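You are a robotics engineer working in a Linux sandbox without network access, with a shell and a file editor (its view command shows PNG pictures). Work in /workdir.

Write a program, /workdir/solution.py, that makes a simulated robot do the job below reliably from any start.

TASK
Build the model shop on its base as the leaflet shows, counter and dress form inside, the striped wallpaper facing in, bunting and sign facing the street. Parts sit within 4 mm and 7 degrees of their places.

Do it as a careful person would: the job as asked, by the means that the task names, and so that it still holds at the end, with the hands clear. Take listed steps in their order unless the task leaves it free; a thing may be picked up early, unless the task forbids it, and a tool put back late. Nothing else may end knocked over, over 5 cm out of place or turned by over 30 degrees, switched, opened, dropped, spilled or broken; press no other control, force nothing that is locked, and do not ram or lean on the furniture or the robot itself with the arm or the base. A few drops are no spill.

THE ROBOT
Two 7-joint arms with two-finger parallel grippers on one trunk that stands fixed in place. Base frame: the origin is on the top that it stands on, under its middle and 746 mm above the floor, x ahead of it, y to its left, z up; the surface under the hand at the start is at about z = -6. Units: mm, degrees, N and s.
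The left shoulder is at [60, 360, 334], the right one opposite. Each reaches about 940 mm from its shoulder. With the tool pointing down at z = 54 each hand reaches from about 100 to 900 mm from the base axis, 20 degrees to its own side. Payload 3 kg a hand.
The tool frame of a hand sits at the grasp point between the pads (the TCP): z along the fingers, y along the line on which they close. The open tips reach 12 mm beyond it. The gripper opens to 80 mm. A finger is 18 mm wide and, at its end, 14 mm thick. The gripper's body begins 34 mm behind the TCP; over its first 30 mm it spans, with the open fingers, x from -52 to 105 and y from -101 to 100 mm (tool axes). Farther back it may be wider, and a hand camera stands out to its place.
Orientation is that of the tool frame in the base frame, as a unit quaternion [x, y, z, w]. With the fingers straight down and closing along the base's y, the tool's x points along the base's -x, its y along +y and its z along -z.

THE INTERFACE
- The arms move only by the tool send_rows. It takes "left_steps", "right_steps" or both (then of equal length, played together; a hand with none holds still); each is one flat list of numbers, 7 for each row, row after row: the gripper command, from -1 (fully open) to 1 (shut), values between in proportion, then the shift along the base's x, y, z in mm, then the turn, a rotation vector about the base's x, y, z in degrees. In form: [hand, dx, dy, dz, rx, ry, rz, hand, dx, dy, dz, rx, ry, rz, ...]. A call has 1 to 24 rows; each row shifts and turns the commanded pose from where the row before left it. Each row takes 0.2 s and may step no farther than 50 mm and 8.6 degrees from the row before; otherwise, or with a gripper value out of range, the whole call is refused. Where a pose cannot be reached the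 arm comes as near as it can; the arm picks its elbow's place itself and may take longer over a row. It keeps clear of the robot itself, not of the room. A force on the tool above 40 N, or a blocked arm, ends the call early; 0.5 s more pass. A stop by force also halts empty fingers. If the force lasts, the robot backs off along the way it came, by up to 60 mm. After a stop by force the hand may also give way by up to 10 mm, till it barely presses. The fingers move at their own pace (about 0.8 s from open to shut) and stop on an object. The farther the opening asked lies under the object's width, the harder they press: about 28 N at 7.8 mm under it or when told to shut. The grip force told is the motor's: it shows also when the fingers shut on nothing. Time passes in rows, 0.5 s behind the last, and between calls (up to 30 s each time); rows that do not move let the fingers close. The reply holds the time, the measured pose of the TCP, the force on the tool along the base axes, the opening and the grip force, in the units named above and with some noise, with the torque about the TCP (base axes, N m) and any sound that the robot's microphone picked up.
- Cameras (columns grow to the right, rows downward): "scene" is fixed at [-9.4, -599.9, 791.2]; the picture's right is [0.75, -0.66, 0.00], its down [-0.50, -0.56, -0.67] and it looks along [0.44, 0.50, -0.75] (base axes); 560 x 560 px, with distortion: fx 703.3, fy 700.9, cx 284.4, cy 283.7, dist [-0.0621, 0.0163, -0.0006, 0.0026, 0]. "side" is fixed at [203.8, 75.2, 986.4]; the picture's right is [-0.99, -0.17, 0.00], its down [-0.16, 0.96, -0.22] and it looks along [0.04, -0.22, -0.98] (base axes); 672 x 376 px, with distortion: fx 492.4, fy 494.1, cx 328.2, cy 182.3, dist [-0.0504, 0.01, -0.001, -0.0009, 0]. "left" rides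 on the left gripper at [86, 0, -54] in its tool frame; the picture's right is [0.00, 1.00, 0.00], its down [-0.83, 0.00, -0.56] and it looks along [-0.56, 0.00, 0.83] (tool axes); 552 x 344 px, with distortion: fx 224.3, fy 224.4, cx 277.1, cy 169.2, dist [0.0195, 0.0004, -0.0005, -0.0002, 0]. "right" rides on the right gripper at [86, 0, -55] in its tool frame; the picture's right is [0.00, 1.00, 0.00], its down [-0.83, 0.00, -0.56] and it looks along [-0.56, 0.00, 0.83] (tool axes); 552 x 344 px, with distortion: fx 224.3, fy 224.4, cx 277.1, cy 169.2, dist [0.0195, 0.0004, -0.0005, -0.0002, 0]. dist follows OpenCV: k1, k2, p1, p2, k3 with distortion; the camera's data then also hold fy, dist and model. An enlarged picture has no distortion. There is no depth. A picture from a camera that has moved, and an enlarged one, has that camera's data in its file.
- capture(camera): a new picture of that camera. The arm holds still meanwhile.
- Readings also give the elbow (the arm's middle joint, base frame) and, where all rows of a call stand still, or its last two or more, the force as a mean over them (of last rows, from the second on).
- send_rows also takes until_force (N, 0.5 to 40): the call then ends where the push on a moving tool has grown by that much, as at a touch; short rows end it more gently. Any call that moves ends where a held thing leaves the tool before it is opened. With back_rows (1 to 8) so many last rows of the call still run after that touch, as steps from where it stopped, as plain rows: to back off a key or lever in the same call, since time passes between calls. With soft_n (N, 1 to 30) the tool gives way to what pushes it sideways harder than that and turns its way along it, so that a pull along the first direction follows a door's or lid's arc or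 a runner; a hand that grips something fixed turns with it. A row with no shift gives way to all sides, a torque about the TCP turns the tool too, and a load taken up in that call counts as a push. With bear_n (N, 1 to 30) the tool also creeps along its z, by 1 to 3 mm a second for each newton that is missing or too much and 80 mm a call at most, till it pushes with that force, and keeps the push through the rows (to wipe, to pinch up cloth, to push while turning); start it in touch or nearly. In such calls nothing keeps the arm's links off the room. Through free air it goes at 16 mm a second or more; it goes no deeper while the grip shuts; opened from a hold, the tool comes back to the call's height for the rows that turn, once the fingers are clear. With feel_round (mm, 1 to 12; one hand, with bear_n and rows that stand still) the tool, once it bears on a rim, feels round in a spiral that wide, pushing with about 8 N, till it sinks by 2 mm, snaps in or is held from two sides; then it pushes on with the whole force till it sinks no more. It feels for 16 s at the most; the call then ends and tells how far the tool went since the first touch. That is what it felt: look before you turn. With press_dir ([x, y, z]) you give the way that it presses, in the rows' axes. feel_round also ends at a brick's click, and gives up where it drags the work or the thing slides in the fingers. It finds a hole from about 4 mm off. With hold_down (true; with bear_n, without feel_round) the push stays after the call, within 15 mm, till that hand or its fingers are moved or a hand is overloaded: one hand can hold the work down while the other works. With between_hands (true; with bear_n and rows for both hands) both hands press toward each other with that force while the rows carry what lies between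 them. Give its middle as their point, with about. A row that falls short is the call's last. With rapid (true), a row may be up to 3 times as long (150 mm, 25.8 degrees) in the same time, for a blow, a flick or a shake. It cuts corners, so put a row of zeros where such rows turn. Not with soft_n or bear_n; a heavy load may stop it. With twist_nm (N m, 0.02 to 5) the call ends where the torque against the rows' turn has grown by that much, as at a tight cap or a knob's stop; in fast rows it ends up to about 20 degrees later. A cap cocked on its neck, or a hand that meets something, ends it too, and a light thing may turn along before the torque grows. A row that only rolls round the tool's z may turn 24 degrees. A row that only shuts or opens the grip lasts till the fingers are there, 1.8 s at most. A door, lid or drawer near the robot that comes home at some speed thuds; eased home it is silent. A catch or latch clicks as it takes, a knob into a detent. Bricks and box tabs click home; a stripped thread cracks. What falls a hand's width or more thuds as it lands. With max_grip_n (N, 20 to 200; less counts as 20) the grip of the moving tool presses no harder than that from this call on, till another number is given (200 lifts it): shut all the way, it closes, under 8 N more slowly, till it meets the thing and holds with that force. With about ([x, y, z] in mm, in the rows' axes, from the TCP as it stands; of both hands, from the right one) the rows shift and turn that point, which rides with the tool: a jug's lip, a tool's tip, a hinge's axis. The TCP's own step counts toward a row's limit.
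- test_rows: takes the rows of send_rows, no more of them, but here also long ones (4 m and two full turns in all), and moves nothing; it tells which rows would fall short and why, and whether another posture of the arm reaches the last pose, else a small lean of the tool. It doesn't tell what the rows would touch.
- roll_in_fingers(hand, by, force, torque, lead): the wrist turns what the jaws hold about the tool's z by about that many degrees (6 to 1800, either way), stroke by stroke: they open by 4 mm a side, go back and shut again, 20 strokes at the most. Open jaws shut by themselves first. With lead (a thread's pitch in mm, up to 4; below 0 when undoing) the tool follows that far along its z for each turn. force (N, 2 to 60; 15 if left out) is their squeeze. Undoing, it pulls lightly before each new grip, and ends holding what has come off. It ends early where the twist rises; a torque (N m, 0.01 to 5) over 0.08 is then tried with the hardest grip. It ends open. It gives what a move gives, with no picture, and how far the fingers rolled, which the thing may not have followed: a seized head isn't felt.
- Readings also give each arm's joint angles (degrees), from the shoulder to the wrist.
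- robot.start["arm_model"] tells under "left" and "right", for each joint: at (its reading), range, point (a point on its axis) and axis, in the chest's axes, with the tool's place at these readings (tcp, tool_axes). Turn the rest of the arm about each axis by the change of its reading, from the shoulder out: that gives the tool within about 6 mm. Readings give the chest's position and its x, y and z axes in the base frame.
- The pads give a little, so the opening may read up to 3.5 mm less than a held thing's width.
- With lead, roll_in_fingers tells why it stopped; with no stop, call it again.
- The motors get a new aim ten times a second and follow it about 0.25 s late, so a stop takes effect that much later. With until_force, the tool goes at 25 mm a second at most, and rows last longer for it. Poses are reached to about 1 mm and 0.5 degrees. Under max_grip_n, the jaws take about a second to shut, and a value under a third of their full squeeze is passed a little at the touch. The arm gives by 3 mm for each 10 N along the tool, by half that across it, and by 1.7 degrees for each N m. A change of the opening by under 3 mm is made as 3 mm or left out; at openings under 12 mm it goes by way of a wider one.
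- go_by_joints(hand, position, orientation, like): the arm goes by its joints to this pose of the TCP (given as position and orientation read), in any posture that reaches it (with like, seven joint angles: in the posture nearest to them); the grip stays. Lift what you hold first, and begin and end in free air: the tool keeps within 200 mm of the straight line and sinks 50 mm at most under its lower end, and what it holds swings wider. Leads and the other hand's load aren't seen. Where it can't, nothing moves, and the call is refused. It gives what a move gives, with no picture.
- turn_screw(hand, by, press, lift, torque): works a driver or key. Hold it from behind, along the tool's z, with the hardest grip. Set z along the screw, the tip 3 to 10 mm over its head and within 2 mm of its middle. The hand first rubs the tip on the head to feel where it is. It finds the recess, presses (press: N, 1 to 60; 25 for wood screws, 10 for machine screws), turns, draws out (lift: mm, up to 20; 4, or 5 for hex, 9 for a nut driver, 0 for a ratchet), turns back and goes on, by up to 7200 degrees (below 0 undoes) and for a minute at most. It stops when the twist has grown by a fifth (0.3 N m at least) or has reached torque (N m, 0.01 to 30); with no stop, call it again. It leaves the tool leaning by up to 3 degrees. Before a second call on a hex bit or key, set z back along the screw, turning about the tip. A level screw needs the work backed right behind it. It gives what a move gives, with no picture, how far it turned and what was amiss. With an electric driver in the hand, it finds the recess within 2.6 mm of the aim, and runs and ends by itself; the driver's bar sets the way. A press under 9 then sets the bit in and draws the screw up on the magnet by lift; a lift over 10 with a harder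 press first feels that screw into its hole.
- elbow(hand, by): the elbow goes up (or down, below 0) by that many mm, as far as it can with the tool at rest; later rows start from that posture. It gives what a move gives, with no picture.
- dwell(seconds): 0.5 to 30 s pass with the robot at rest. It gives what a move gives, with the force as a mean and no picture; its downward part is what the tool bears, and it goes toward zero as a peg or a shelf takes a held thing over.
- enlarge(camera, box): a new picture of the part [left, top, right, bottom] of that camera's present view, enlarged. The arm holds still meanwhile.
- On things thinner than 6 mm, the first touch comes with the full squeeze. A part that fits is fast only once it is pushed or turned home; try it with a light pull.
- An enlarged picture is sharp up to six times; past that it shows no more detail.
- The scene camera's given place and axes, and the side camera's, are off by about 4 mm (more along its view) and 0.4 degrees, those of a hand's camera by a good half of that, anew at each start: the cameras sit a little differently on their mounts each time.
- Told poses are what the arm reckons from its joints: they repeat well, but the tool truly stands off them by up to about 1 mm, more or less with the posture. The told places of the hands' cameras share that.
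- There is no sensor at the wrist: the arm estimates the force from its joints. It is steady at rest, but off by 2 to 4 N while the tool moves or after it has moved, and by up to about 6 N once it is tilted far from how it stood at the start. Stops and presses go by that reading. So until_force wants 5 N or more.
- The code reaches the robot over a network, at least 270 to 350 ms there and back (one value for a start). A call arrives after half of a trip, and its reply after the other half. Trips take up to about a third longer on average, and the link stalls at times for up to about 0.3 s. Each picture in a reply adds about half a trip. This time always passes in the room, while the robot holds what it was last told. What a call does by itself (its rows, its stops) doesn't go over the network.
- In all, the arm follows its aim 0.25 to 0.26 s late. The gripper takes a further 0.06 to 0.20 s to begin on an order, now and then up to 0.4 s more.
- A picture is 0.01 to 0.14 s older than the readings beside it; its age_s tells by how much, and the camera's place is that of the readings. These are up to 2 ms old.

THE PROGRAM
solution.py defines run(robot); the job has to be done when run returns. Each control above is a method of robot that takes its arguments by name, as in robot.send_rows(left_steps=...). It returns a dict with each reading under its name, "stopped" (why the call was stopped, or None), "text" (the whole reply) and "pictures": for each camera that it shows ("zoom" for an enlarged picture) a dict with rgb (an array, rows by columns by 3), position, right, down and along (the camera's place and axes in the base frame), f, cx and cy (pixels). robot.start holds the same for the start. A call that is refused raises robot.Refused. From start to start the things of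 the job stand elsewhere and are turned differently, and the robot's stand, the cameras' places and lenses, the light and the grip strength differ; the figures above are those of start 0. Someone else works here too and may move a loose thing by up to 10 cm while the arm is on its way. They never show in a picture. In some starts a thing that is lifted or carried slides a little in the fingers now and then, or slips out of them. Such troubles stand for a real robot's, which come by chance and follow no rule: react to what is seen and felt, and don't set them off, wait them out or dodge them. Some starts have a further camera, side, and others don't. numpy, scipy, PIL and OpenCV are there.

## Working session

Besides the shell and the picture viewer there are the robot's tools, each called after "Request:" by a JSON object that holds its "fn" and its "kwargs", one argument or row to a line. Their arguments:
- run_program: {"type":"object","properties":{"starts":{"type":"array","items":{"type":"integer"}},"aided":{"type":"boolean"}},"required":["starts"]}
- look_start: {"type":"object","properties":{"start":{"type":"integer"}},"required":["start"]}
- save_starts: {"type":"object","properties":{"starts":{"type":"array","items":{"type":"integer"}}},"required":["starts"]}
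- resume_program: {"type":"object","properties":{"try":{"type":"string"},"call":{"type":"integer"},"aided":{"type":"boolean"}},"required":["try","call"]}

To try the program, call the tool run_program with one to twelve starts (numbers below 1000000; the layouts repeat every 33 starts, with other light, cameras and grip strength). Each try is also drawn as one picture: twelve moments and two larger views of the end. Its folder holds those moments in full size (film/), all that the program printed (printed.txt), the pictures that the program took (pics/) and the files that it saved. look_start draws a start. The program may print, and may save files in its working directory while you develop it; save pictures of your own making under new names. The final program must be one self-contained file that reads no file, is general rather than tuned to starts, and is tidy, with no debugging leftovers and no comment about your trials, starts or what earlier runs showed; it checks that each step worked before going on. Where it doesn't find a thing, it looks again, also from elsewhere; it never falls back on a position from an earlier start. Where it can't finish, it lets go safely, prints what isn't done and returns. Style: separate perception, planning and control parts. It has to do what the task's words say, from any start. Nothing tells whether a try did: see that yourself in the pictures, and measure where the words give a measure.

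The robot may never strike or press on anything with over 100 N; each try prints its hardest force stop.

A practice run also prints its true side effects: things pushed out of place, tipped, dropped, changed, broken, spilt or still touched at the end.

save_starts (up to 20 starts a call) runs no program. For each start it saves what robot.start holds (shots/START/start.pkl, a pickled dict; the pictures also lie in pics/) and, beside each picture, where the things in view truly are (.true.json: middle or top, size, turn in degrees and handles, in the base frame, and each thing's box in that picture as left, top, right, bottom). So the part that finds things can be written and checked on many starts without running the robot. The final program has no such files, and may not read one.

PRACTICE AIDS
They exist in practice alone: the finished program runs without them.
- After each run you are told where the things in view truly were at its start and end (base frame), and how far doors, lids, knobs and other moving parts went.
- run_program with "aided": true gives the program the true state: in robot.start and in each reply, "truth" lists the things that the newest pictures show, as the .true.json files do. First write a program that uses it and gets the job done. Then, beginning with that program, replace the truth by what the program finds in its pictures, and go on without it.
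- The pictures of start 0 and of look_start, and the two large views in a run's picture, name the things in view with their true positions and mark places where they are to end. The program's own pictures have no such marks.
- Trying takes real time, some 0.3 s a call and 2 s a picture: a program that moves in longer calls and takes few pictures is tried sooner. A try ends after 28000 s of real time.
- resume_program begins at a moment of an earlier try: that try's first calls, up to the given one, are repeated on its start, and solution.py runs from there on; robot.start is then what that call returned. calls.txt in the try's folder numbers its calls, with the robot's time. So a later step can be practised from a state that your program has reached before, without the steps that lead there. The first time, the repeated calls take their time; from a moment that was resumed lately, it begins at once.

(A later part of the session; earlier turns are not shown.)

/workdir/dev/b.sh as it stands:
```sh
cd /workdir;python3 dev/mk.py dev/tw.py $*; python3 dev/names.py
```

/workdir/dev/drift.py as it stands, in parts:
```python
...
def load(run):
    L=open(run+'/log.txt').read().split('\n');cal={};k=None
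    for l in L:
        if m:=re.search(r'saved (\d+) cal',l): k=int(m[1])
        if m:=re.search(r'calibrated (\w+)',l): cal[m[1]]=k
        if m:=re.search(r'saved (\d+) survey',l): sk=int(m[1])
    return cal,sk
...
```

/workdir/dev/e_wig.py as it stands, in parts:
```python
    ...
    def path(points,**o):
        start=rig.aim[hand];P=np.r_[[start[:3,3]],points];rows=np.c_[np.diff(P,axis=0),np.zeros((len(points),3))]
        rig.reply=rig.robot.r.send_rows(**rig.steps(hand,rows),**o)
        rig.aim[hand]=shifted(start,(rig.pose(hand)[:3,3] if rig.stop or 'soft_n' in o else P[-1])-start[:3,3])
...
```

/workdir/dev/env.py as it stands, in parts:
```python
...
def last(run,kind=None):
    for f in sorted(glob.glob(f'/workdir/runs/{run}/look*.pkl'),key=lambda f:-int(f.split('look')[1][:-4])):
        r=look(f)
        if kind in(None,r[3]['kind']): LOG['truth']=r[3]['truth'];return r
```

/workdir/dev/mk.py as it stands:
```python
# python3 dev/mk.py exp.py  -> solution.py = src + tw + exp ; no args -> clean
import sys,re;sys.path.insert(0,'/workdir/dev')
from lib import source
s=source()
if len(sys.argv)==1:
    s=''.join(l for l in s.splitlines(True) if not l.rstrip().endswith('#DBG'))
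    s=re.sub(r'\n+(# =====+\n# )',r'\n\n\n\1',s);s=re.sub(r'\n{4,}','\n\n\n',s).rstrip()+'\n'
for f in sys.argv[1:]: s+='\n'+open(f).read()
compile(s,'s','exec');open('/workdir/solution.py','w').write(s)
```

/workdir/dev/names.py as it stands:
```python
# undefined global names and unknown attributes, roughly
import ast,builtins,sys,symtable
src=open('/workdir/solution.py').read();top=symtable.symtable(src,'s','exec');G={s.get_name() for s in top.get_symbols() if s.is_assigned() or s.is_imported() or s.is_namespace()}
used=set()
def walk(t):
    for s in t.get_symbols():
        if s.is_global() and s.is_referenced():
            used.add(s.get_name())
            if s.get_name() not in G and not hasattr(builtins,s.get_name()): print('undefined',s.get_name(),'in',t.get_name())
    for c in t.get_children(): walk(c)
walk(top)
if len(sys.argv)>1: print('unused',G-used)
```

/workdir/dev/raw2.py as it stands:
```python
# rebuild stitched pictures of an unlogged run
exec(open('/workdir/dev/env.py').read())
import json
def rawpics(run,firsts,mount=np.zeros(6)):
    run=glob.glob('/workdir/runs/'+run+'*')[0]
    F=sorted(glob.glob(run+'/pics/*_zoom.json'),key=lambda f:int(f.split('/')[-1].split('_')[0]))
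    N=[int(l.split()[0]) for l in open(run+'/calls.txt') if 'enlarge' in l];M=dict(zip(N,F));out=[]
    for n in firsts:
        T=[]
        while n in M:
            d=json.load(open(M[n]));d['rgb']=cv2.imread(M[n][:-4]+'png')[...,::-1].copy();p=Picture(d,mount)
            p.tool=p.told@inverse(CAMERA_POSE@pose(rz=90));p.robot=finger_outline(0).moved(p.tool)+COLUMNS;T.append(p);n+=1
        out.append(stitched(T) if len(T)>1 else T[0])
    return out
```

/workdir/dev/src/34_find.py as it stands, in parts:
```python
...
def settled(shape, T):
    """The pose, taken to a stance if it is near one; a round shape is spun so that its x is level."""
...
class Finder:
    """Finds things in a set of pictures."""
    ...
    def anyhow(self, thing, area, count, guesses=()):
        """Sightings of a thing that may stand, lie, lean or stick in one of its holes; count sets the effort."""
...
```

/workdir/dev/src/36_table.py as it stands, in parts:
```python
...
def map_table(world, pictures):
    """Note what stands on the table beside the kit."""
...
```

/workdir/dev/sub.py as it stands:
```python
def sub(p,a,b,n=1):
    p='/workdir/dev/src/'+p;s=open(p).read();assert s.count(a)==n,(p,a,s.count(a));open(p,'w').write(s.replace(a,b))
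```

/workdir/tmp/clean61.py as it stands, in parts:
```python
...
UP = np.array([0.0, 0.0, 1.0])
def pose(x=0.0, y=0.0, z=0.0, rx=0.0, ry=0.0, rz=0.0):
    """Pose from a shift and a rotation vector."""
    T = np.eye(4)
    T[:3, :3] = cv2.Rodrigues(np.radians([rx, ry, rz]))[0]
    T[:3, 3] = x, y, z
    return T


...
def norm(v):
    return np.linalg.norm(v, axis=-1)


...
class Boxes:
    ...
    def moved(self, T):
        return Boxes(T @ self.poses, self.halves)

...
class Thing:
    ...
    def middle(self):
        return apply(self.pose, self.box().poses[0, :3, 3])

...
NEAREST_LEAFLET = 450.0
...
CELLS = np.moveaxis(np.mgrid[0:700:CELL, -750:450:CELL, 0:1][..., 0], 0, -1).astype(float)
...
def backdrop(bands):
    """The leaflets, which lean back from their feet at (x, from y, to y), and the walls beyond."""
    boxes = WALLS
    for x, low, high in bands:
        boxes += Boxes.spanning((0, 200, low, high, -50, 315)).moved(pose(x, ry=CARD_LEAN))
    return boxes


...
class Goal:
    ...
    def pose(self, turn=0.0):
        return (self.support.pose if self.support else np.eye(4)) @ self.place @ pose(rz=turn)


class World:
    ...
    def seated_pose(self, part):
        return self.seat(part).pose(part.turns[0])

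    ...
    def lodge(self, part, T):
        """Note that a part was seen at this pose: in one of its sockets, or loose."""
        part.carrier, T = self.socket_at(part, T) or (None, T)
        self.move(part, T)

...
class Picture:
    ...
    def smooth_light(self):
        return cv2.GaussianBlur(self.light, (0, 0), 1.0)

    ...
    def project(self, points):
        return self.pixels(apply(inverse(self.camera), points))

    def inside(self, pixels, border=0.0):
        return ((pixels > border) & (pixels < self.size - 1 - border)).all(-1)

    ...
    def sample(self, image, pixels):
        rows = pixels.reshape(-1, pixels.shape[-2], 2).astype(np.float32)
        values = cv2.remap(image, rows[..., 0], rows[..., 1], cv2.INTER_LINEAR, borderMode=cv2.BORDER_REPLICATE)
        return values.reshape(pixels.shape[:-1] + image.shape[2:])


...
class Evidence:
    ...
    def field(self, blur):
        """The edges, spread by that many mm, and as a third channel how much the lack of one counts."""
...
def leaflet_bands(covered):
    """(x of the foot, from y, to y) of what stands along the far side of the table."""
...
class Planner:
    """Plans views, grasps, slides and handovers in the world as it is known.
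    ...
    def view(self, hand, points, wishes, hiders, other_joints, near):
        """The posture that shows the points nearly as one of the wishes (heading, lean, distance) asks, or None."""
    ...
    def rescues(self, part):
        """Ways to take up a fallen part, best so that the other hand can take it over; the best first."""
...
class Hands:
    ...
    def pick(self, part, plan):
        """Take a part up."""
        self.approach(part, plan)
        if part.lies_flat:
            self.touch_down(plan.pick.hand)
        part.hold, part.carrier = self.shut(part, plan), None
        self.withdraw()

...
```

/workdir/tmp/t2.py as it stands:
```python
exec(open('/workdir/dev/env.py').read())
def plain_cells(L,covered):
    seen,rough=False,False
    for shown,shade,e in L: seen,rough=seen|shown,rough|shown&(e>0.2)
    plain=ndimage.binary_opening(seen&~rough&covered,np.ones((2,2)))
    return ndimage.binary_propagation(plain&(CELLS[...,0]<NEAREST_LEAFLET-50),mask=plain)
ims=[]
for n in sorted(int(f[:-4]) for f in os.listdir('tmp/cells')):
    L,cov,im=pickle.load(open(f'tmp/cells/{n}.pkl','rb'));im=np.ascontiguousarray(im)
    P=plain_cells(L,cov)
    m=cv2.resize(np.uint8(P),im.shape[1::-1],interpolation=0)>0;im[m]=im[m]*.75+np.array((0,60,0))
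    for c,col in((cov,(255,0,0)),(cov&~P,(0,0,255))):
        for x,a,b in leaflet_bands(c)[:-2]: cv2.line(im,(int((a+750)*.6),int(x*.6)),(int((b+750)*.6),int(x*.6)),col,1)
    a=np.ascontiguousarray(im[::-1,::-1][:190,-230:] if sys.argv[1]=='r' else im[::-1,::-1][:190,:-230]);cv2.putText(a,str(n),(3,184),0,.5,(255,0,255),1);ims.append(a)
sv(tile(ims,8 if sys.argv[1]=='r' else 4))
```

View /workdir/tmp/m.png

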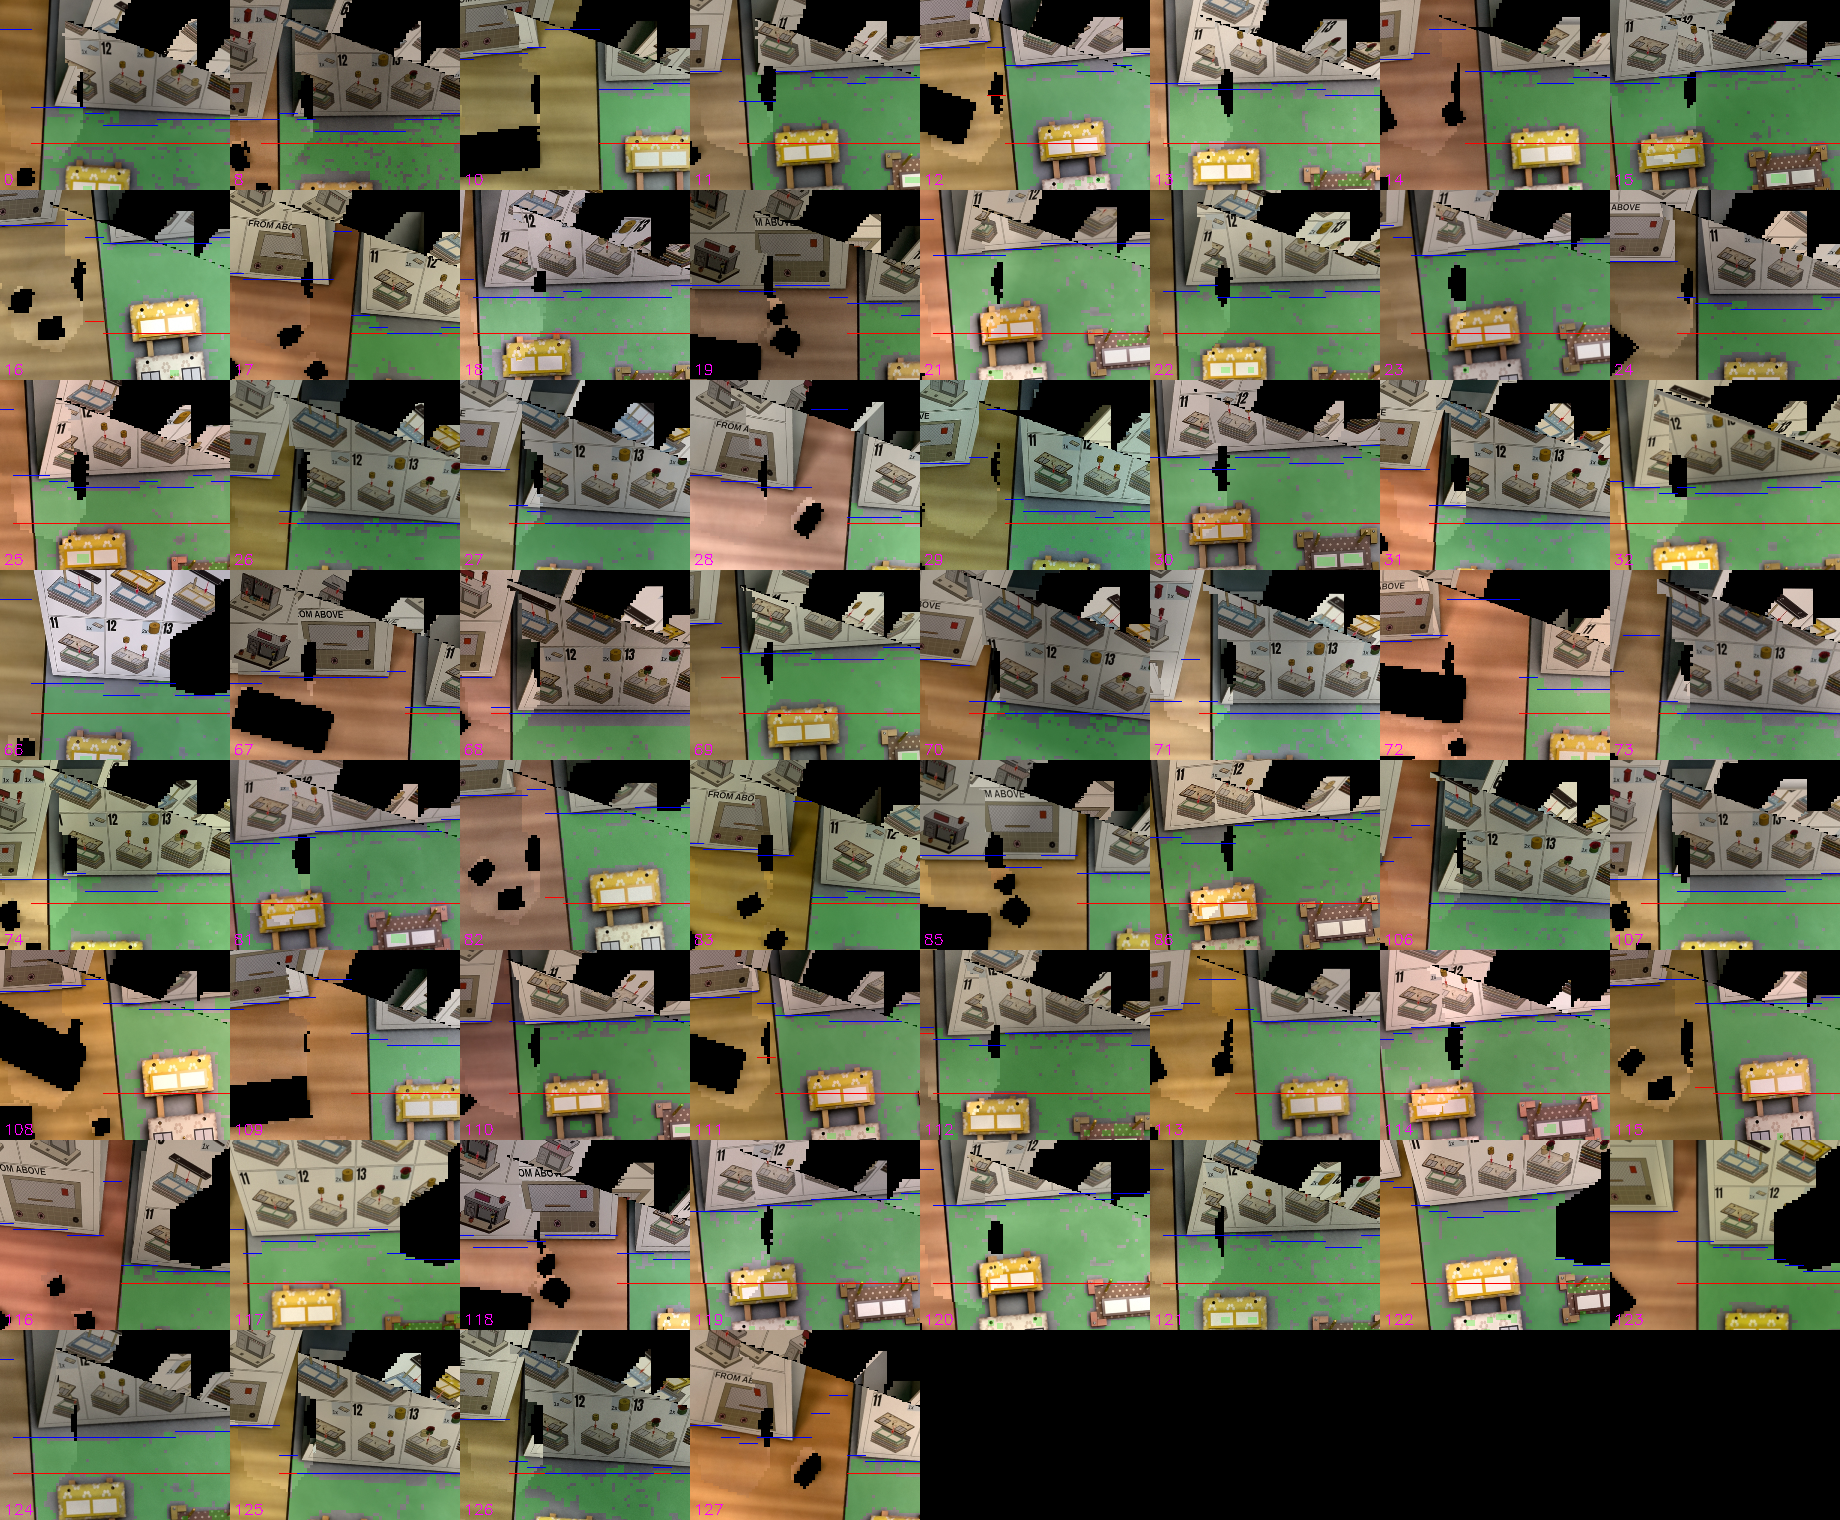

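```bash
cd /workdir && cat >> tmp/t2.py <<'E'
def feet(c):
    f=np.zeros(240)
    for x,a,b in leaflet_bands(c)[:-2]: f[int((a+750)/5):int((b+750)/5)]=x
    return f[::6]
for n in sorted(int(f[:-4]) for f in os.listdir('tmp/cells')):
    L,cov,im=pickle.load(open(f'tmp/cells/{n}.pkl','rb'));a,b=feet(cov),feet(cov&~plain_cells(L,cov))
    d=[(k*30-750,a[k],b[k]) for k in range(40) if a[k]!=b[k] and k*30-750>-400]
    if d: print(n,[tuple(map(int,x)) for x in d])
E
python3 tmp/t2.py r
```

```text
15 [(-390, 460, 560), (-360, 550, 560)]
30 [(-390, 460, 570)]
32 [(-390, 460, 530)]
81 [(-390, 460, 560), (-360, 540, 560)]
86 [(-390, 460, 570)]
112 [(-390, 560, 570)]
114 [(-390, 460, 550)]
119 [(-390, 460, 580)]
```

```bash
cd /workdir && cat > tmp/t.py <<'E'
import sys;sys.path.insert(0,'/workdir/dev')
from sub import sub
sub('36_table','''def covered_cells(evidence, level):''','''def seen_cells(view, level):
    """The pixels of the CELLS in a picture, which of the cells it shows, and which of those are free of edges."""
    pixels = view.picture.project(CELLS + level * UP)
    edges = view.picture.sample(view.field(2.0), pixels)
    shown = view.picture.inside(pixels) & (edges[..., 2] > 0.99)
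    return pixels, shown, shown & (norm(edges[..., :2]) < 0.2)


def covered_cells(evidence, level):''')
sub('36_table','''        picture = view.picture
        pixels = picture.project(CELLS + level * UP)
        edges = picture.sample(view.field(2.0), pixels)
        shown = picture.inside(pixels) & (edges[..., 2] > 0.99)
        shade = np.log(picture.sample(picture.smooth_light(), pixels) + 0.01)
''','''        pixels, shown, smooth = seen_cells(view, level)
        shade = np.log(view.picture.sample(view.picture.smooth_light(), pixels) + 0.01)
''')
sub('36_table','bare | alike & (norm(edges[..., :2]) < 0.2)','bare | alike & smooth')
sub('36_table','''def knottiness(view):''','''def next_top(evidence, level, covered):
    """Which of the covered CELLS show the plain top of the next table, from the near side up to an edge."""
    _, shown, smooth = map(np.array, zip(*(seen_cells(view, level) for view in evidence)))
    plain = ndimage.binary_opening(covered & shown.any(0) & (smooth == shown).all(0), np.ones((2, 2)))
    return ndimage.binary_propagation(plain & (CELLS[..., 0] < NEAREST_LEAFLET - 50), mask=plain)


def knottiness(view):''')
sub('36_table','backdrop(leaflet_bands(covered))','backdrop(leaflet_bands(covered & ~next_top(evidence, world.table, covered)))')
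sub('34_find','known += world.backdrop','known += world.backdrop.moved(pose(20))')
E
cat dev/sub.py; python3 tmp/t.py; bash dev/b.sh; grep calibrated runs/062_start146/log.txt; sed -n 1,200p dev/tw.py | head -70
```

```text
def sub(p,a,b,n=1):
    p='/workdir/dev/src/'+p;s=open(p).read();assert s.count(a)==n,(p,a,s.count(a));open(p,'w').write(s.replace(a,b))
    82 calibrated right 6 0.976 [-0.25  0.68 -1.15  0.04  0.06 -0.07] [-0.2 -0.1 -0.2] tilt 0
   113 calibrated left 6 0.977 [-2.87 -0.74 -0.47  0.24 -0.03  0.17] [-0.6  0.3 -0.2] tilt 0
# development only: fill a World from the truth
def fill_world(W,T,leaf_x=None):
    by={}
    for t in T: by.setdefault(t['name'],[]).append(t)
    b=by['shop base'][0]; s=b['size'][0]/190; W.set_scale(s); W.table=b['foot_top_z'][0]
    P=lambda t,z=None: pose(t['centre'][0],t['centre'][1],W.table if z is None else z,rz=t['yaw'])
    W.base.pose=P(b,W.table+14*s)
    lw=by['long shop wall'][0]; W.rack.pose=P(lw,W.table+14*s)@pose(0,-90*s,0)
    for n,m in {'stand':'dress form stand','counter':'shop counter','roof':'shop roof','chimney':'chimney','dress form':'dress form'}.items():
        if m in by: W.things[n].pose=P(by[m][0])
    for n,t in zip(['left pot','middle pot'],by.get('rose pot',[])): W.things[n].pose=P(t)
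    for p in W.parts:
        if p.berth: p.pose=W.rack.at(*p.berth);p.carrier='rack'
    l=by.get('shop leaflet')
    if l:
        l=l[0]; F=pose(l['centre'][0],l['centre'][1],W.table,rz=l['yaw']+90)@pose(-l['size'][1]/2)
    else: F=pose(leaf_x,-200,W.table)
    W.backdrop=Boxes.spanning((0,200,-1500,1500,-30,305)).moved(F@pose(ry=31))+backdrop([])
import pickle
def keep(name,p,png=True):
    if png: cv2.imwrite(name+'.png',p.rgb[::-1,::-1,::-1])
    pickle.dump({k:v for k,v in p.__dict__.items() if k in('tool','mount','rgb','focal','centre','size','told')}|{'rb':(p.robot.poses.astype('f'),p.robot.halves)},open(name+'.pkl','wb'))
def fetch(f):
    p=Picture.__new__(Picture);p.__dict__.update(pickle.load(open(f,'rb')));return fix(p)
def fix(p):
    p.robot=Boxes(*p.rb) if hasattr(p,'rb') else finger_outline(p.opening).moved(p.tool)+COLUMNS;return p
def say(rig,h,tag=''):
    r=rig.reply;print(tag,'t',r['time'],h,r[h+'_position'],'F',r[h+'_contact_force'],'T',r[h+'_wrist_torque'],'w',r[h+'_width'],r[h+'_gripper_force'],r['stopped'],[l for l in r['text'].split('\n') if not l.startswith(('left_','right_','chest','time','left joints','right joints','truth'))])
def draw(things,p,blockers=None,gain=.7,k=1,reach=None):
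    im=(255*(p.rgb/255)**gain).astype(np.uint8)
    if k!=1: im=cv2.resize(im,None,fx=k,fy=k,interpolation=cv2.INTER_CUBIC)
    for t in things:
        e=visible_edges(t,p,blockers)
        if not len(e): continue
        u,n,d=normals_in_picture(t,p,e);f,_,w,_=match_edges(t,p,e,.5)
        good=w*(np.abs(dot(f-u,n))/d<2.5*np.hypot(.11,.4/d))
        for a,g in zip(u,good): cv2.circle(im,tuple(int(round(x)) for x in ((a+.5)*k-.5)*16),int(1.1*16),(0,255,0) if g>.5 else (0,255,255) if g>0 else (255,0,0),-1,cv2.LINE_AA,4)
    return im[::-1,::-1]
class Spy:
    """logs refusals and gathers the truth"""
    def __init__(s,robot): s.r=robot;s.seen={};s.start=robot.start;s.Refused=robot.Refused;s.last={};s.note(robot.start)
    def note(s,r):
        for t in r.get('truth',[]): s.seen[t['name'],tuple(t['centre'])]=t
        if r.get('truth'):
            s.last=r['truth'];A=LOG.setdefault('all',{})
            for n in {t['name'] for t in s.last}:
                new=[t for t in s.last if t['name']==n];old=[k for k in A if k[0]==n]
                if len(new)<len(old): old=[min(old,key=lambda k:norm(np.subtract(k[1],t['centre']))) for t in new]
                for k in set(old): del A[k]
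                for t in new: A[n,tuple(t['centre'])]=t
            LOG['truth']=list(A.values())
    def __getattr__(s,k):
        f=getattr(s.r,k)
        def g(**a):
            try: r=f(**a)
            except s.Refused as e: note('REFUSED',k,{x:np.round(v,1).tolist() if isinstance(v,list) else v for x,v in a.items()},e);raise
            if k in('enlarge','capture'): s.note(r)
            LOG['t']=r.get('time',LOG['t'])
            if k in('send_rows','go_by_joints'):
                x=[l for l in r['text'].split('\n') if l and not l.startswith(('left_','right_','chest','time','left joints','right joints','truth'))]
                if r['stopped'] or any('ound' in l for l in x): note('  REPLY',k,[l[:36] if 'as much as was asked' in l else l for l in x])
            if k=='go_by_joints':
                e=np.abs(np.array(r[a['hand']+'_joint angles'])-a['like']).max()
                if e>6 or r['stopped']: note('GO off',e,r['stopped'],np.round(a['like']),r[a['hand']+'_joint angles'])
            if k=='send_rows' and 'out of reach' in r['text']: note('SHORT',[l for l in r['text'].split('\n') if 'out of reach' in l])
            return r
        return g
np.set_printoptions(suppress=True,precision=2,linewidth=200)
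LOG={'n':0,'t':0,'f':None,'pics':True,'all':{}}
def note(*a):Traceback (most recent call last):
  File "/workdir/tmp/t.py", line 3, in <module>
    sub('36_table','''def covered_cells(evidence, level):''','''def seen_cells(view, level):
    ~~~^^^^^^^^^^^^^^^^^^^^^^^^^^^^^^^^^^^^^^^^^^^^^^^^^^^^^^^^^^^^^^^^^^^^^^^^^^^^^^^^^^^^^
        """The pixels of the CELLS in a picture, which of the cells it shows, and which of those are free of edges."""
        ^^^^^^^^^^^^^^^^^^^^^^^^^^^^^^^^^^^^^^^^^^^^^^^^^^^^^^^^^^^^^^^^^^^^^^^^^^^^^^^^^^^^^^^^^^^^^^^^^^^^^^^^^^^^^^
    ...<5 lines>...
    
    
    def covered_cells(evidence, level):''')
    ^^^^^^^^^^^^^^^^^^^^^^^^^^^^^^^^^^^^^^^
  File "/workdir/dev/sub.py", line 2, in sub
    p='/workdir/dev/src/'+p;s=open(p).read();assert s.count(a)==n,(p,a,s.count(a));open(p,'w').write(s.replace(a,b))
                              ~~~~^^^
FileNotFoundError: [Errno 2] No such file or directory: '/workdir/dev/src/36_table'
```

```bash
cd /workdir && sed -i "s/'36_table'/'36_table.py'/; s/'34_find'/'34_find.py'/" tmp/t.py && python3 tmp/t.py && bash dev/b.sh && cat > tmp/t.py <<'E'
exec(open('/workdir/dev/raw2.py').read())
W,pics,_,d=last('062_start146','survey')
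map_table(W,pics)
for p in W.parts:
    if p.name!='middle pot': p.pose=W.seated_pose(p);p.carrier=p.support
print([ (p.name,p.placed) for p in W.parts][-3:])
pot=W.things['middle pot'];print(pot.middle)
P=rawpics('061_start146',[879,886,894],np.array([-0.25,0.68,-1.15,0.04,0.06,-0.07]))
area=pot.middle[:2]+np.array([[-140],[140]])
S=Finder(W,P).anyhow(pot,area,270000)
for m,T in S[:4]: print(round(m,2),replace(pot,pose=T).middle,replace(pot,pose=T).tilt,W.table)
W.lodge(pot,settled(pot.shape,S[0][1]))
print([(p.cost,p.pick.hand) for p in Planner(W).rescues(pot)][:3])
E
python3 tmp/t.py
```

```text
[('lamp', True), ('left pot', True), ('middle pot', False)]
[ 503.8  -490.77    5.91]
0.98 [ 514.07 -549.33   -1.42] 82.25955755904609 -9.619623808015271
0.98 [ 514.07 -549.33   -1.43] 82.27153533777673 -9.619623808015271
0.97 [ 514.07 -549.33   -1.42] 82.25574478054409 -9.619623808015271
0.97 [ 514.14 -549.41   -1.31] 84.00149176829692 -9.619623808015271
[(np.float64(10.121356464338536), 'right'), (np.float64(11.078488215479723), 'right'), (np.float64(11.352131650161247), 'right')]
```

Request:
{"fn": "run_program", "kwargs": {
  "starts": [200,205,210,212,214,217],
  "aided": true
}}

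```text
start 200: the program ran to its end; ended at 1114 s after 650 calls; force stops 0; side effects: none; picture: runs/063_start200/film.png
truly, at the start (base frame, mm): shop base middle [239.0, -171.0, -3.0], turned -89.0 degrees; shop counter middle [273.0, -352.0, 6.0], turned 84.0 degrees; dress form stand middle [115.0, 77.0, 12.0], turned 34.0 degrees; dress form middle [326.0, -179.0, 7.0], turned -95.0 degrees; long shop wall middle [402.0, 67.0, 35.0], turned -106.0 degrees; short shop wall middle [283.0, 147.0, 35.0], turned -106.0 degrees; short shop wall middle [302.0, 48.0, 35.0], turned -106.0 degrees; gate panel middle [325.0, 130.0, 35.0], turned -106.0 degrees; window panel middle [358.0, 79.0, 35.0], turned -106.0 degrees; shop roof middle [416.0, -298.0, -1.0], turned 125.0 degrees; shop sign middle [236.0, 150.0, 12.0], turned -106.0 degrees; chimney middle [92.0, -182.0, 7.0], turned 1.0 degrees; rose pot middle [466.0, -155.0, 6.0], turned -166.0 degrees; rose pot middle [193.0, -374.0, 6.0], turned 46.0 degrees; street lamp middle [214.0, 72.0, 38.0], turned -106.0 degrees; shop leaflet middle [618.0, -216.0, 122.0], turned -91.0 degrees
truly, at the end (base frame, mm): shop base middle [265.0, -98.0, -3.0], turned -176.0 degrees; shop counter middle [297.0, -123.0, 11.0], turned 3.0 degrees; dress form stand middle [238.0, -120.0, 17.0], turned 72.0 degrees; dress form middle [238.0, -120.0, 42.0], turned 171.0 degrees; long shop wall middle [268.0, -146.0, 35.0], turned -177.0 degrees; short shop wall middle [340.0, -116.0, 35.0], turned 93.0 degrees; short shop wall middle [193.0, -125.0, 35.0], turned -86.0 degrees; gate panel middle [313.0, -92.0, 35.0], turned -176.0 degrees; window panel middle [237.0, -97.0, 35.0], turned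 -176.0 degrees; shop roof middle [267.0, -120.0, 79.0], turned -177.0 degrees; shop sign middle [278.0, -104.0, 96.0], turned -176.0 degrees; chimney middle [212.0, -134.0, 95.0], turned 3.0 degrees; rose pot middle [281.0, -61.0, 11.0], turned 29.0 degrees; street lamp middle [184.0, -65.0, 38.0], turned 3.0 degrees; book back board middle [285.0, -740.0, 14.0], turned -90.0 degrees; spacer strip middle [140.0, -740.0, 1.0], turned 0.0 degrees
BAD [] 0

start 205: the program ran to its end; ended at 1652 s after 954 calls; force stops 0; side effects: none; picture: runs/063_start205/film.png
truly, at the start (base frame, mm): shop base middle [308.0, -145.0, -2.0], turned -16.0 degrees; shop counter middle [315.0, -405.0, 7.0], turned -170.0 degrees; dress form stand middle [518.0, -65.0, 13.0], turned 163.0 degrees; dress form middle [257.0, -398.0, 8.0], turned 53.0 degrees; long shop wall middle [413.0, 57.0, 37.0], turned -87.0 degrees; short shop wall middle [270.0, 95.0, 37.0], turned -87.0 degrees; short shop wall middle [322.0, 5.0, 37.0], turned -87.0 degrees; gate panel middle [317.0, 93.0, 37.0], turned -87.0 degrees; window panel middle [366.0, 54.0, 37.0], turned -87.0 degrees; shop roof middle [308.0, -334.0, 0.0], turned -9.0 degrees; shop sign middle [224.0, 82.0, 13.0], turned -87.0 degrees; chimney middle [133.0, -250.0, 8.0], turned 25.0 degrees; rose pot middle [433.0, -267.0, 6.0], turned 169.0 degrees; rose pot middle [92.0, -247.0, 6.0], turned 66.0 degrees; street lamp middle [229.0, -1.0, 40.0], turned -87.0 degrees; shop leaflet middle [644.0, -178.0, 122.0], turned -98.0 degrees
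truly, at the end (base frame, mm): shop base middle [332.0, -121.0, -2.0], turned -3.0 degrees; shop counter middle [302.0, -93.0, 12.0], turned 178.0 degrees; dress form stand middle [362.0, -102.0, 18.0], turned -99.0 degrees; dress form middle [362.0, -102.0, 44.0], turned 32.0 degrees; long shop wall middle [334.0, -72.0, 37.0], turned -3.0 degrees; short shop wall middle [257.0, -94.0, 37.0], turned -93.0 degrees; short shop wall middle [408.0, -102.0, 37.0], turned 87.0 degrees; gate panel middle [282.0, -122.0, 37.0], turned -3.0 degrees; window panel middle [361.0, -126.0, 37.0], turned -3.0 degrees; shop roof middle [332.0, -99.0, 82.0], turned -3.0 degrees; shop sign middle [319.0, -115.0, 99.0], turned -3.0 degrees; chimney middle [390.0, -91.0, 99.0], turned -2.0 degrees; rose pot middle [311.0, -158.0, 12.0], turned -84.0 degrees; rose pot middle [249.0, -155.0, 12.0], turned 128.0 degrees; street lamp middle [410.0, -165.0, 40.0], turned -123.0 degrees; book back board middle [281.0, -726.0, 13.0], turned -94.0 degrees
BAD [] 0

start 210: the program ran to its end; ended at 1120 s after 675 calls; force stops 0; side effects: none; picture: runs/063_start210/film.png
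truly, at the start (base frame, mm): shop base middle [341.0, -212.0, 0.0], turned -74.0 degrees; shop counter middle [321.0, -356.0, 8.0], turned -153.0 degrees; dress form stand middle [210.0, -273.0, 14.0], turned 96.0 degrees; dress form middle [323.0, -427.0, 9.0], turned -173.0 degrees; long shop wall middle [331.0, -14.0, 36.0], turned -86.0 degrees; short shop wall middle [200.0, 21.0, 36.0], turned -86.0 degrees; short shop wall middle [248.0, -62.0, 36.0], turned -86.0 degrees; gate panel middle [243.0, 19.0, 36.0], turned -86.0 degrees; window panel middle [288.0, -17.0, 36.0], turned -86.0 degrees; shop roof middle [515.0, -372.0, 2.0], turned 71.0 degrees; shop sign middle [157.0, 8.0, 14.0], turned -86.0 degrees; chimney middle [186.0, -183.0, 9.0], turned -10.0 degrees; rose pot middle [331.0, -511.0, 8.0], turned -145.0 degrees; rose pot middle [212.0, -225.0, 8.0], turned -74.0 degrees; street lamp middle [162.0, -68.0, 39.0], turned -86.0 degrees; shop leaflet middle [696.0, -277.0, 119.0], turned -83.0 degrees
truly, at the end (base frame, mm): shop base middle [367.0, -212.0, 0.0], turned -177.0 degrees; shop counter middle [397.0, -235.0, 13.0], turned 3.0 degrees; dress form stand middle [341.0, -233.0, 19.0], turned 162.0 degrees; dress form middle [341.0, -233.0, 42.0], turned -127.0 degrees; long shop wall middle [369.0, -257.0, 36.0], turned -177.0 degrees; short shop wall middle [437.0, -229.0, 36.0], turned 93.0 degrees; short shop wall middle [298.0, -237.0, 36.0], turned -87.0 degrees; gate panel middle [412.0, -207.0, 36.0], turned -177.0 degrees; window panel middle [340.0, -210.0, 36.0], turned -177.0 degrees; shop roof middle [368.0, -233.0, 77.0], turned -177.0 degrees; shop sign middle [378.0, -217.0, 93.0], turned -177.0 degrees; chimney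 middle [315.0, -245.0, 93.0], turned -87.0 degrees; rose pot middle [439.0, -174.0, 13.0], turned -23.0 degrees; rose pot middle [382.0, -177.0, 13.0], turned -87.0 degrees; street lamp middle [290.0, -180.0, 39.0], turned 3.0 degrees; spacer strip middle [279.0, -738.0, 5.0], turned 6.0 degrees
BAD [] 0

start 212: the program ran to its end; ended at 1259 s after 744 calls; force stops 0; side effects: none; picture: runs/063_start212/film.png
truly, at the start (base frame, mm): shop base middle [334.0, -286.0, -3.0], turned -88.0 degrees; shop counter middle [271.0, -447.0, 6.0], turned 165.0 degrees; dress form stand middle [136.0, -225.0, 11.0], turned -159.0 degrees; dress form middle [302.0, -133.0, 6.0], turned -17.0 degrees; long shop wall middle [475.0, -10.0, 34.0], turned -94.0 degrees; short shop wall middle [346.0, 44.0, 34.0], turned -94.0 degrees; short shop wall middle [383.0, -47.0, 34.0], turned -94.0 degrees; gate panel middle [390.0, 36.0, 34.0], turned -94.0 degrees; window panel middle [431.0, -7.0, 34.0], turned -94.0 degrees; shop roof middle [478.0, -306.0, -1.0], turned -62.0 degrees; shop sign middle [302.0, 38.0, 11.0], turned -94.0 degrees; chimney middle [147.0, -501.0, 6.0], turned 120.0 degrees; rose pot middle [504.0, -491.0, 5.0], turned -13.0 degrees; rose pot middle [187.0, -400.0, 5.0], turned 121.0 degrees; street lamp middle [296.0, -40.0, 37.0], turned -94.0 degrees; shop leaflet middle [664.0, -215.0, 114.0], turned -83.0 degrees
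truly, at the end (base frame, mm): shop base middle [385.0, -287.0, -3.0], turned -175.0 degrees; shop counter middle [417.0, -310.0, 10.0], turned -175.0 degrees; dress form stand middle [360.0, -309.0, 16.0], turned -104.0 degrees; dress form middle [360.0, -309.0, 40.0], turned 111.0 degrees; long shop wall middle [390.0, -333.0, 34.0], turned -175.0 degrees; short shop wall middle [458.0, -302.0, 34.0], turned 96.0 degrees; short shop wall middle [316.0, -315.0, 34.0], turned -85.0 degrees; gate panel middle [431.0, -279.0, 34.0], turned -174.0 degrees; window panel middle [357.0, -287.0, 34.0], turned -175.0 degrees; shop roof middle [388.0, -309.0, 76.0], turned -174.0 degrees; shop sign middle [398.0, -292.0, 93.0], turned -175.0 degrees; chimney middle [335.0, -324.0, 92.0], turned -84.0 degrees; rose pot middle [399.0, -251.0, 10.0], turned -106.0 degrees; rose pot middle [457.0, -245.0, 10.0], turned -161.0 degrees; street lamp middle [306.0, -257.0, 37.0], turned 6.0 degrees; spacer strip middle [261.0, -758.0, 2.0], turned 4.0 degrees
BAD [] 0

start 214: the program ran to its end; ended at 1078 s after 672 calls; force stops 0; side effects: none; picture: runs/063_start214/film.png
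truly, at the start (base frame, mm): shop base middle [243.0, -352.0, 2.0], turned -15.0 degrees; shop counter middle [172.0, -490.0, 10.0], turned -121.0 degrees; dress form stand middle [526.0, -63.0, 16.0], turned 122.0 degrees; dress form middle [463.0, -448.0, 11.0], turned 171.0 degrees; long shop wall middle [412.0, -43.0, 38.0], turned -82.0 degrees; short shop wall middle [278.0, -18.0, 38.0], turned -82.0 degrees; short shop wall middle [332.0, -97.0, 38.0], turned -82.0 degrees; gate panel middle [321.0, -17.0, 38.0], turned -82.0 degrees; window panel middle [369.0, -49.0, 38.0], turned -82.0 degrees; shop roof middle [511.0, -273.0, 3.0], turned -51.0 degrees; shop sign middle [236.0, -33.0, 16.0], turned -82.0 degrees; chimney middle [274.0, -214.0, 10.0], turned 13.0 degrees; rose pot middle [508.0, -402.0, 9.0], turned -41.0 degrees; rose pot middle [468.0, -75.0, 9.0], turned 173.0 degrees; street lamp middle [247.0, -109.0, 41.0], turned -82.0 degrees; shop leaflet middle [716.0, -257.0, 118.0], turned -85.0 degrees
truly, at the end (base frame, mm): shop base middle [346.0, -308.0, 2.0], turned 72.0 degrees; shop counter middle [313.0, -328.0, 15.0], turned -107.0 degrees; dress form stand middle [336.0, -276.0, 20.0], turned 159.0 degrees; dress form middle [336.0, -276.0, 44.0], turned -164.0 degrees; long shop wall middle [303.0, -294.0, 38.0], turned 72.0 degrees; short shop wall middle [304.0, -368.0, 38.0], turned -18.0 degrees; short shop wall middle [347.0, -235.0, 38.0], turned 162.0 degrees; gate panel middle [334.0, -353.0, 38.0], turned 72.0 degrees; window panel middle [357.0, -283.0, 38.0], turned 72.0 degrees; shop roof middle [326.0, -302.0, 79.0], turned 72.0 degrees; shop sign middle [337.0, -317.0, 95.0], turned 72.0 degrees; chimney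 middle [333.0, -248.0, 95.0], turned 72.0 degrees; rose pot middle [373.0, -335.0, 14.0], turned -28.0 degrees; rose pot middle [355.0, -390.0, 14.0], turned -172.0 degrees; street lamp middle [403.0, -248.0, 41.0], turned -63.0 degrees; spacer strip middle [297.0, -759.0, 6.0], turned 6.0 degrees
BAD [] 0

start 217: the program ran to its end; ended at 1180 s after 690 calls; force stops 0; side effects: none; picture: runs/063_start217/film.png
truly, at the start (base frame, mm): shop base middle [286.0, -427.0, 4.0], turned -97.0 degrees; shop counter middle [442.0, -527.0, 13.0], turned 58.0 degrees; dress form stand middle [157.0, -490.0, 19.0], turned -179.0 degrees; dress form middle [250.0, -581.0, 13.0], turned 39.0 degrees; long shop wall middle [348.0, -198.0, 41.0], turned -106.0 degrees; short shop wall middle [232.0, -120.0, 41.0], turned -106.0 degrees; short shop wall middle [250.0, -217.0, 41.0], turned -106.0 degrees; gate panel middle [273.0, -136.0, 41.0], turned -106.0 degrees; window panel middle [305.0, -186.0, 41.0], turned -106.0 degrees; shop roof middle [412.0, -402.0, 6.0], turned -98.0 degrees; shop sign middle [186.0, -117.0, 19.0], turned -106.0 degrees; chimney middle [487.0, -511.0, 13.0], turned 132.0 degrees; rose pot middle [152.0, -540.0, 12.0], turned 54.0 degrees; rose pot middle [485.0, -186.0, 12.0], turned 104.0 degrees; street lamp middle [165.0, -193.0, 44.0], turned -106.0 degrees; shop leaflet middle [627.0, -420.0, 127.0], turned -90.0 degrees
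truly, at the end (base frame, mm): shop base middle [407.0, -357.0, 4.0], turned 19.0 degrees; shop counter middle [371.0, -342.0, 18.0], turned -160.0 degrees; dress form stand middle [427.0, -329.0, 24.0], turned 133.0 degrees; dress form middle [426.0, -329.0, 47.0], turned 80.0 degrees; long shop wall middle [392.0, -313.0, 41.0], turned 19.0 degrees; short shop wall middle [332.0, -360.0, 41.0], turned -71.0 degrees; short shop wall middle [468.0, -312.0, 41.0], turned 109.0 degrees; gate panel middle [364.0, -375.0, 41.0], turned 19.0 degrees; window panel middle [434.0, -351.0, 41.0], turned 19.0 degrees; shop roof middle [401.0, -337.0, 84.0], turned 19.0 degrees; shop sign middle [394.0, -356.0, 100.0], turned 19.0 degrees; chimney middle [448.0, -310.0, 100.0], turned 109.0 degrees; rose pot middle [346.0, -415.0, 17.0], turned 16.0 degrees; rose pot middle [402.0, -396.0, 17.0], turned -143.0 degrees; street lamp middle [492.0, -367.0, 44.0], turned 110.0 degrees; book page middle [205.0, -746.0, 10.0], turned -90.0 degrees
BAD [] 0
```

```bash
cd /workdir && python3 dev/lg.py '063_*' | cut -c1-170 | head -90
```

```text
# 063_start200
 CAL (-2,1,-4 t0) c3 E:left 1.01 t0
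343 stand right 2.1 L-12.0: ^369 <goon 7.81> p0
494 left wall right 1.3 L0.0: ^519 <goon 8.6> p9 p0
653 gate right 1.3 L0.0: ^675 <goon 7.9> p8 <goon 7.7> p8 p0
851 sign right 2.6 L12 to roof: ^874 <goon 7.44> p-0
901 lamp left 1.6 L12.0: ^924 <goon 1.46> p1
1008 middle pot right 5.3 L30.0: ^1031 <goon 9.30> p9 p0
# 063_start205
 CAL (2,-2,-3 t0) c3 E:left 0.94 t1
174 counter right 5.2 L30.0: ^212 <goon 8.49> p9 S p0
486 left wall left 1.1 L-12.0: ^502 [045_lef 0.51/55 (-0,1,-19 t1)] <blocked at 27.80> <left wall does not go home> S
862 lamp left 1.2 L0.0: ^883 S <goon 2.00> p2
914 left pot left 7.2 L40.0: [137_lef 0.81/121 (-1,-2,-2 t0)] ^931 REF DROP939 <left pot LOST> w7 c8 E:left 1.00 t83
994 rescue left pot right 4.7 19.5 [0. 9. 2.]: <left pot LOST> w9 c10 E:left 1.02 t83
1073 rescue left pot right 6 19.5 [0. 7. 2.]: ^1120
1123 handover left pot left 9.8: <SHORT ['right hand out of reach, approached as far as the arm can: row 4 (row 4: joint 5, >
1163 left pot left 0.5 L0 to None: <goon 1.06> p1
1252 middle pot left 7.8 L30.0: ^1277 DROP1293 <middle pot LOST> w11 c12 E:midd 0.95 t83
1350 rescue middle pot left 3 19.5 [ 0. 7. -1.]: ^1380 DROP1382 <middle pot LOST> w13 c14 E:midd 1.00 t84
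1444 rescue middle pot left 3 19.5 [ 0. 7. -1.]: ^1472
1476 handover middle pot right 9.2: REF
# 063_start210
476 left wall right 1.3 L-12.0: ^497 <goon 7.1> p0
773 sign left 1.8 L0 to roof: ^789 <goon 6.78> p-0
817 lamp left 0.8 L0.0: ^834 <goon 1.68> p2
864 left pot right 5.8 L-22.0: ^883 <goon 7.66> p8 p-0
938 middle pot left 1.3 L-12 to None: ^961 <goon 1.16> p1
1020 middle pot left 4.1 L30.0: ^1038 <goon 7.79> p8 p-0
# 063_start212
 CAL (1,3,-4 t0) c3 E:left 0.95 t0 S:stan 0.77/0.49
595 right wall left 1.3 L0.0: ^614 <goon 6.8> p-0
644 window left 2 L0.0: ^661 <goon 6.57> p-0
691 gate right 0.8 L0.0: ^713 <goon 7.00> p-0
868 chimney left 1.4 L0 to roof: <chimney LOST> w7 c8 E:chim 1.05 t0
943 chimney left 1.5 L0 to roof: ^960 <goon 7.04> p-1
990 sign left 1.8 L0 to roof: ^1007 <goon 7.24> p0
1036 lamp left 1 L0.0: ^1052 <goon 9.33> p1
1083 left pot left 6.6 L30.0: ^1101 <goon 7.97> p8 p-1
1146 middle pot right 7 L30.0: ^1170 <FAR [380. 108. 407.]> <goon 8.87> p9 [170_mid 0.59/113 (-0,-3,0 t0)] p0
# 063_start214
 CAL (-1,3,1 t0) S:midd 0.70/0.51 c3 E:midd 1.02 t0
159 counter right 9.1 L-30 to None: ^195 <FAR [527. 121. 394.]> p1
377 stand left 1 L0.0: ^398 <goon 7.29> p7 p-0
485 long wall left 1.8 L12.0: ^504 <goon 6.9> p0
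636 window left 2.5 L0.0: ^651 <goon 7.29> p7 p-0
892 lamp left 1 L0.0: ^907 <goon 1.44> p1
936 left pot right 3.4 L30.0: ^960 <goon 7.45> p0
988 middle pot right 4.4 L30.0: ^1003 <goon 7.48> p7 p-0 a0.53
# 063_start217
 CAL (2,-2,3 t0) c3 E:left 0.98 t3
162 counter right 3.8 L-12.0: ^203 <goon 8.56> p9 p0
466 stand right 0.8 L0.0: ^482 <goon 7.06> p-1
751 gate left 3.3 L0.0: ^772 <goon 7.0> p-0
917 sign left 2.6 L0 to roof: ^938 <goon 6.57> p-1
1028 left pot right 5.7 L30.0: ^1045 S <goon 7.27> p7 p-1
```

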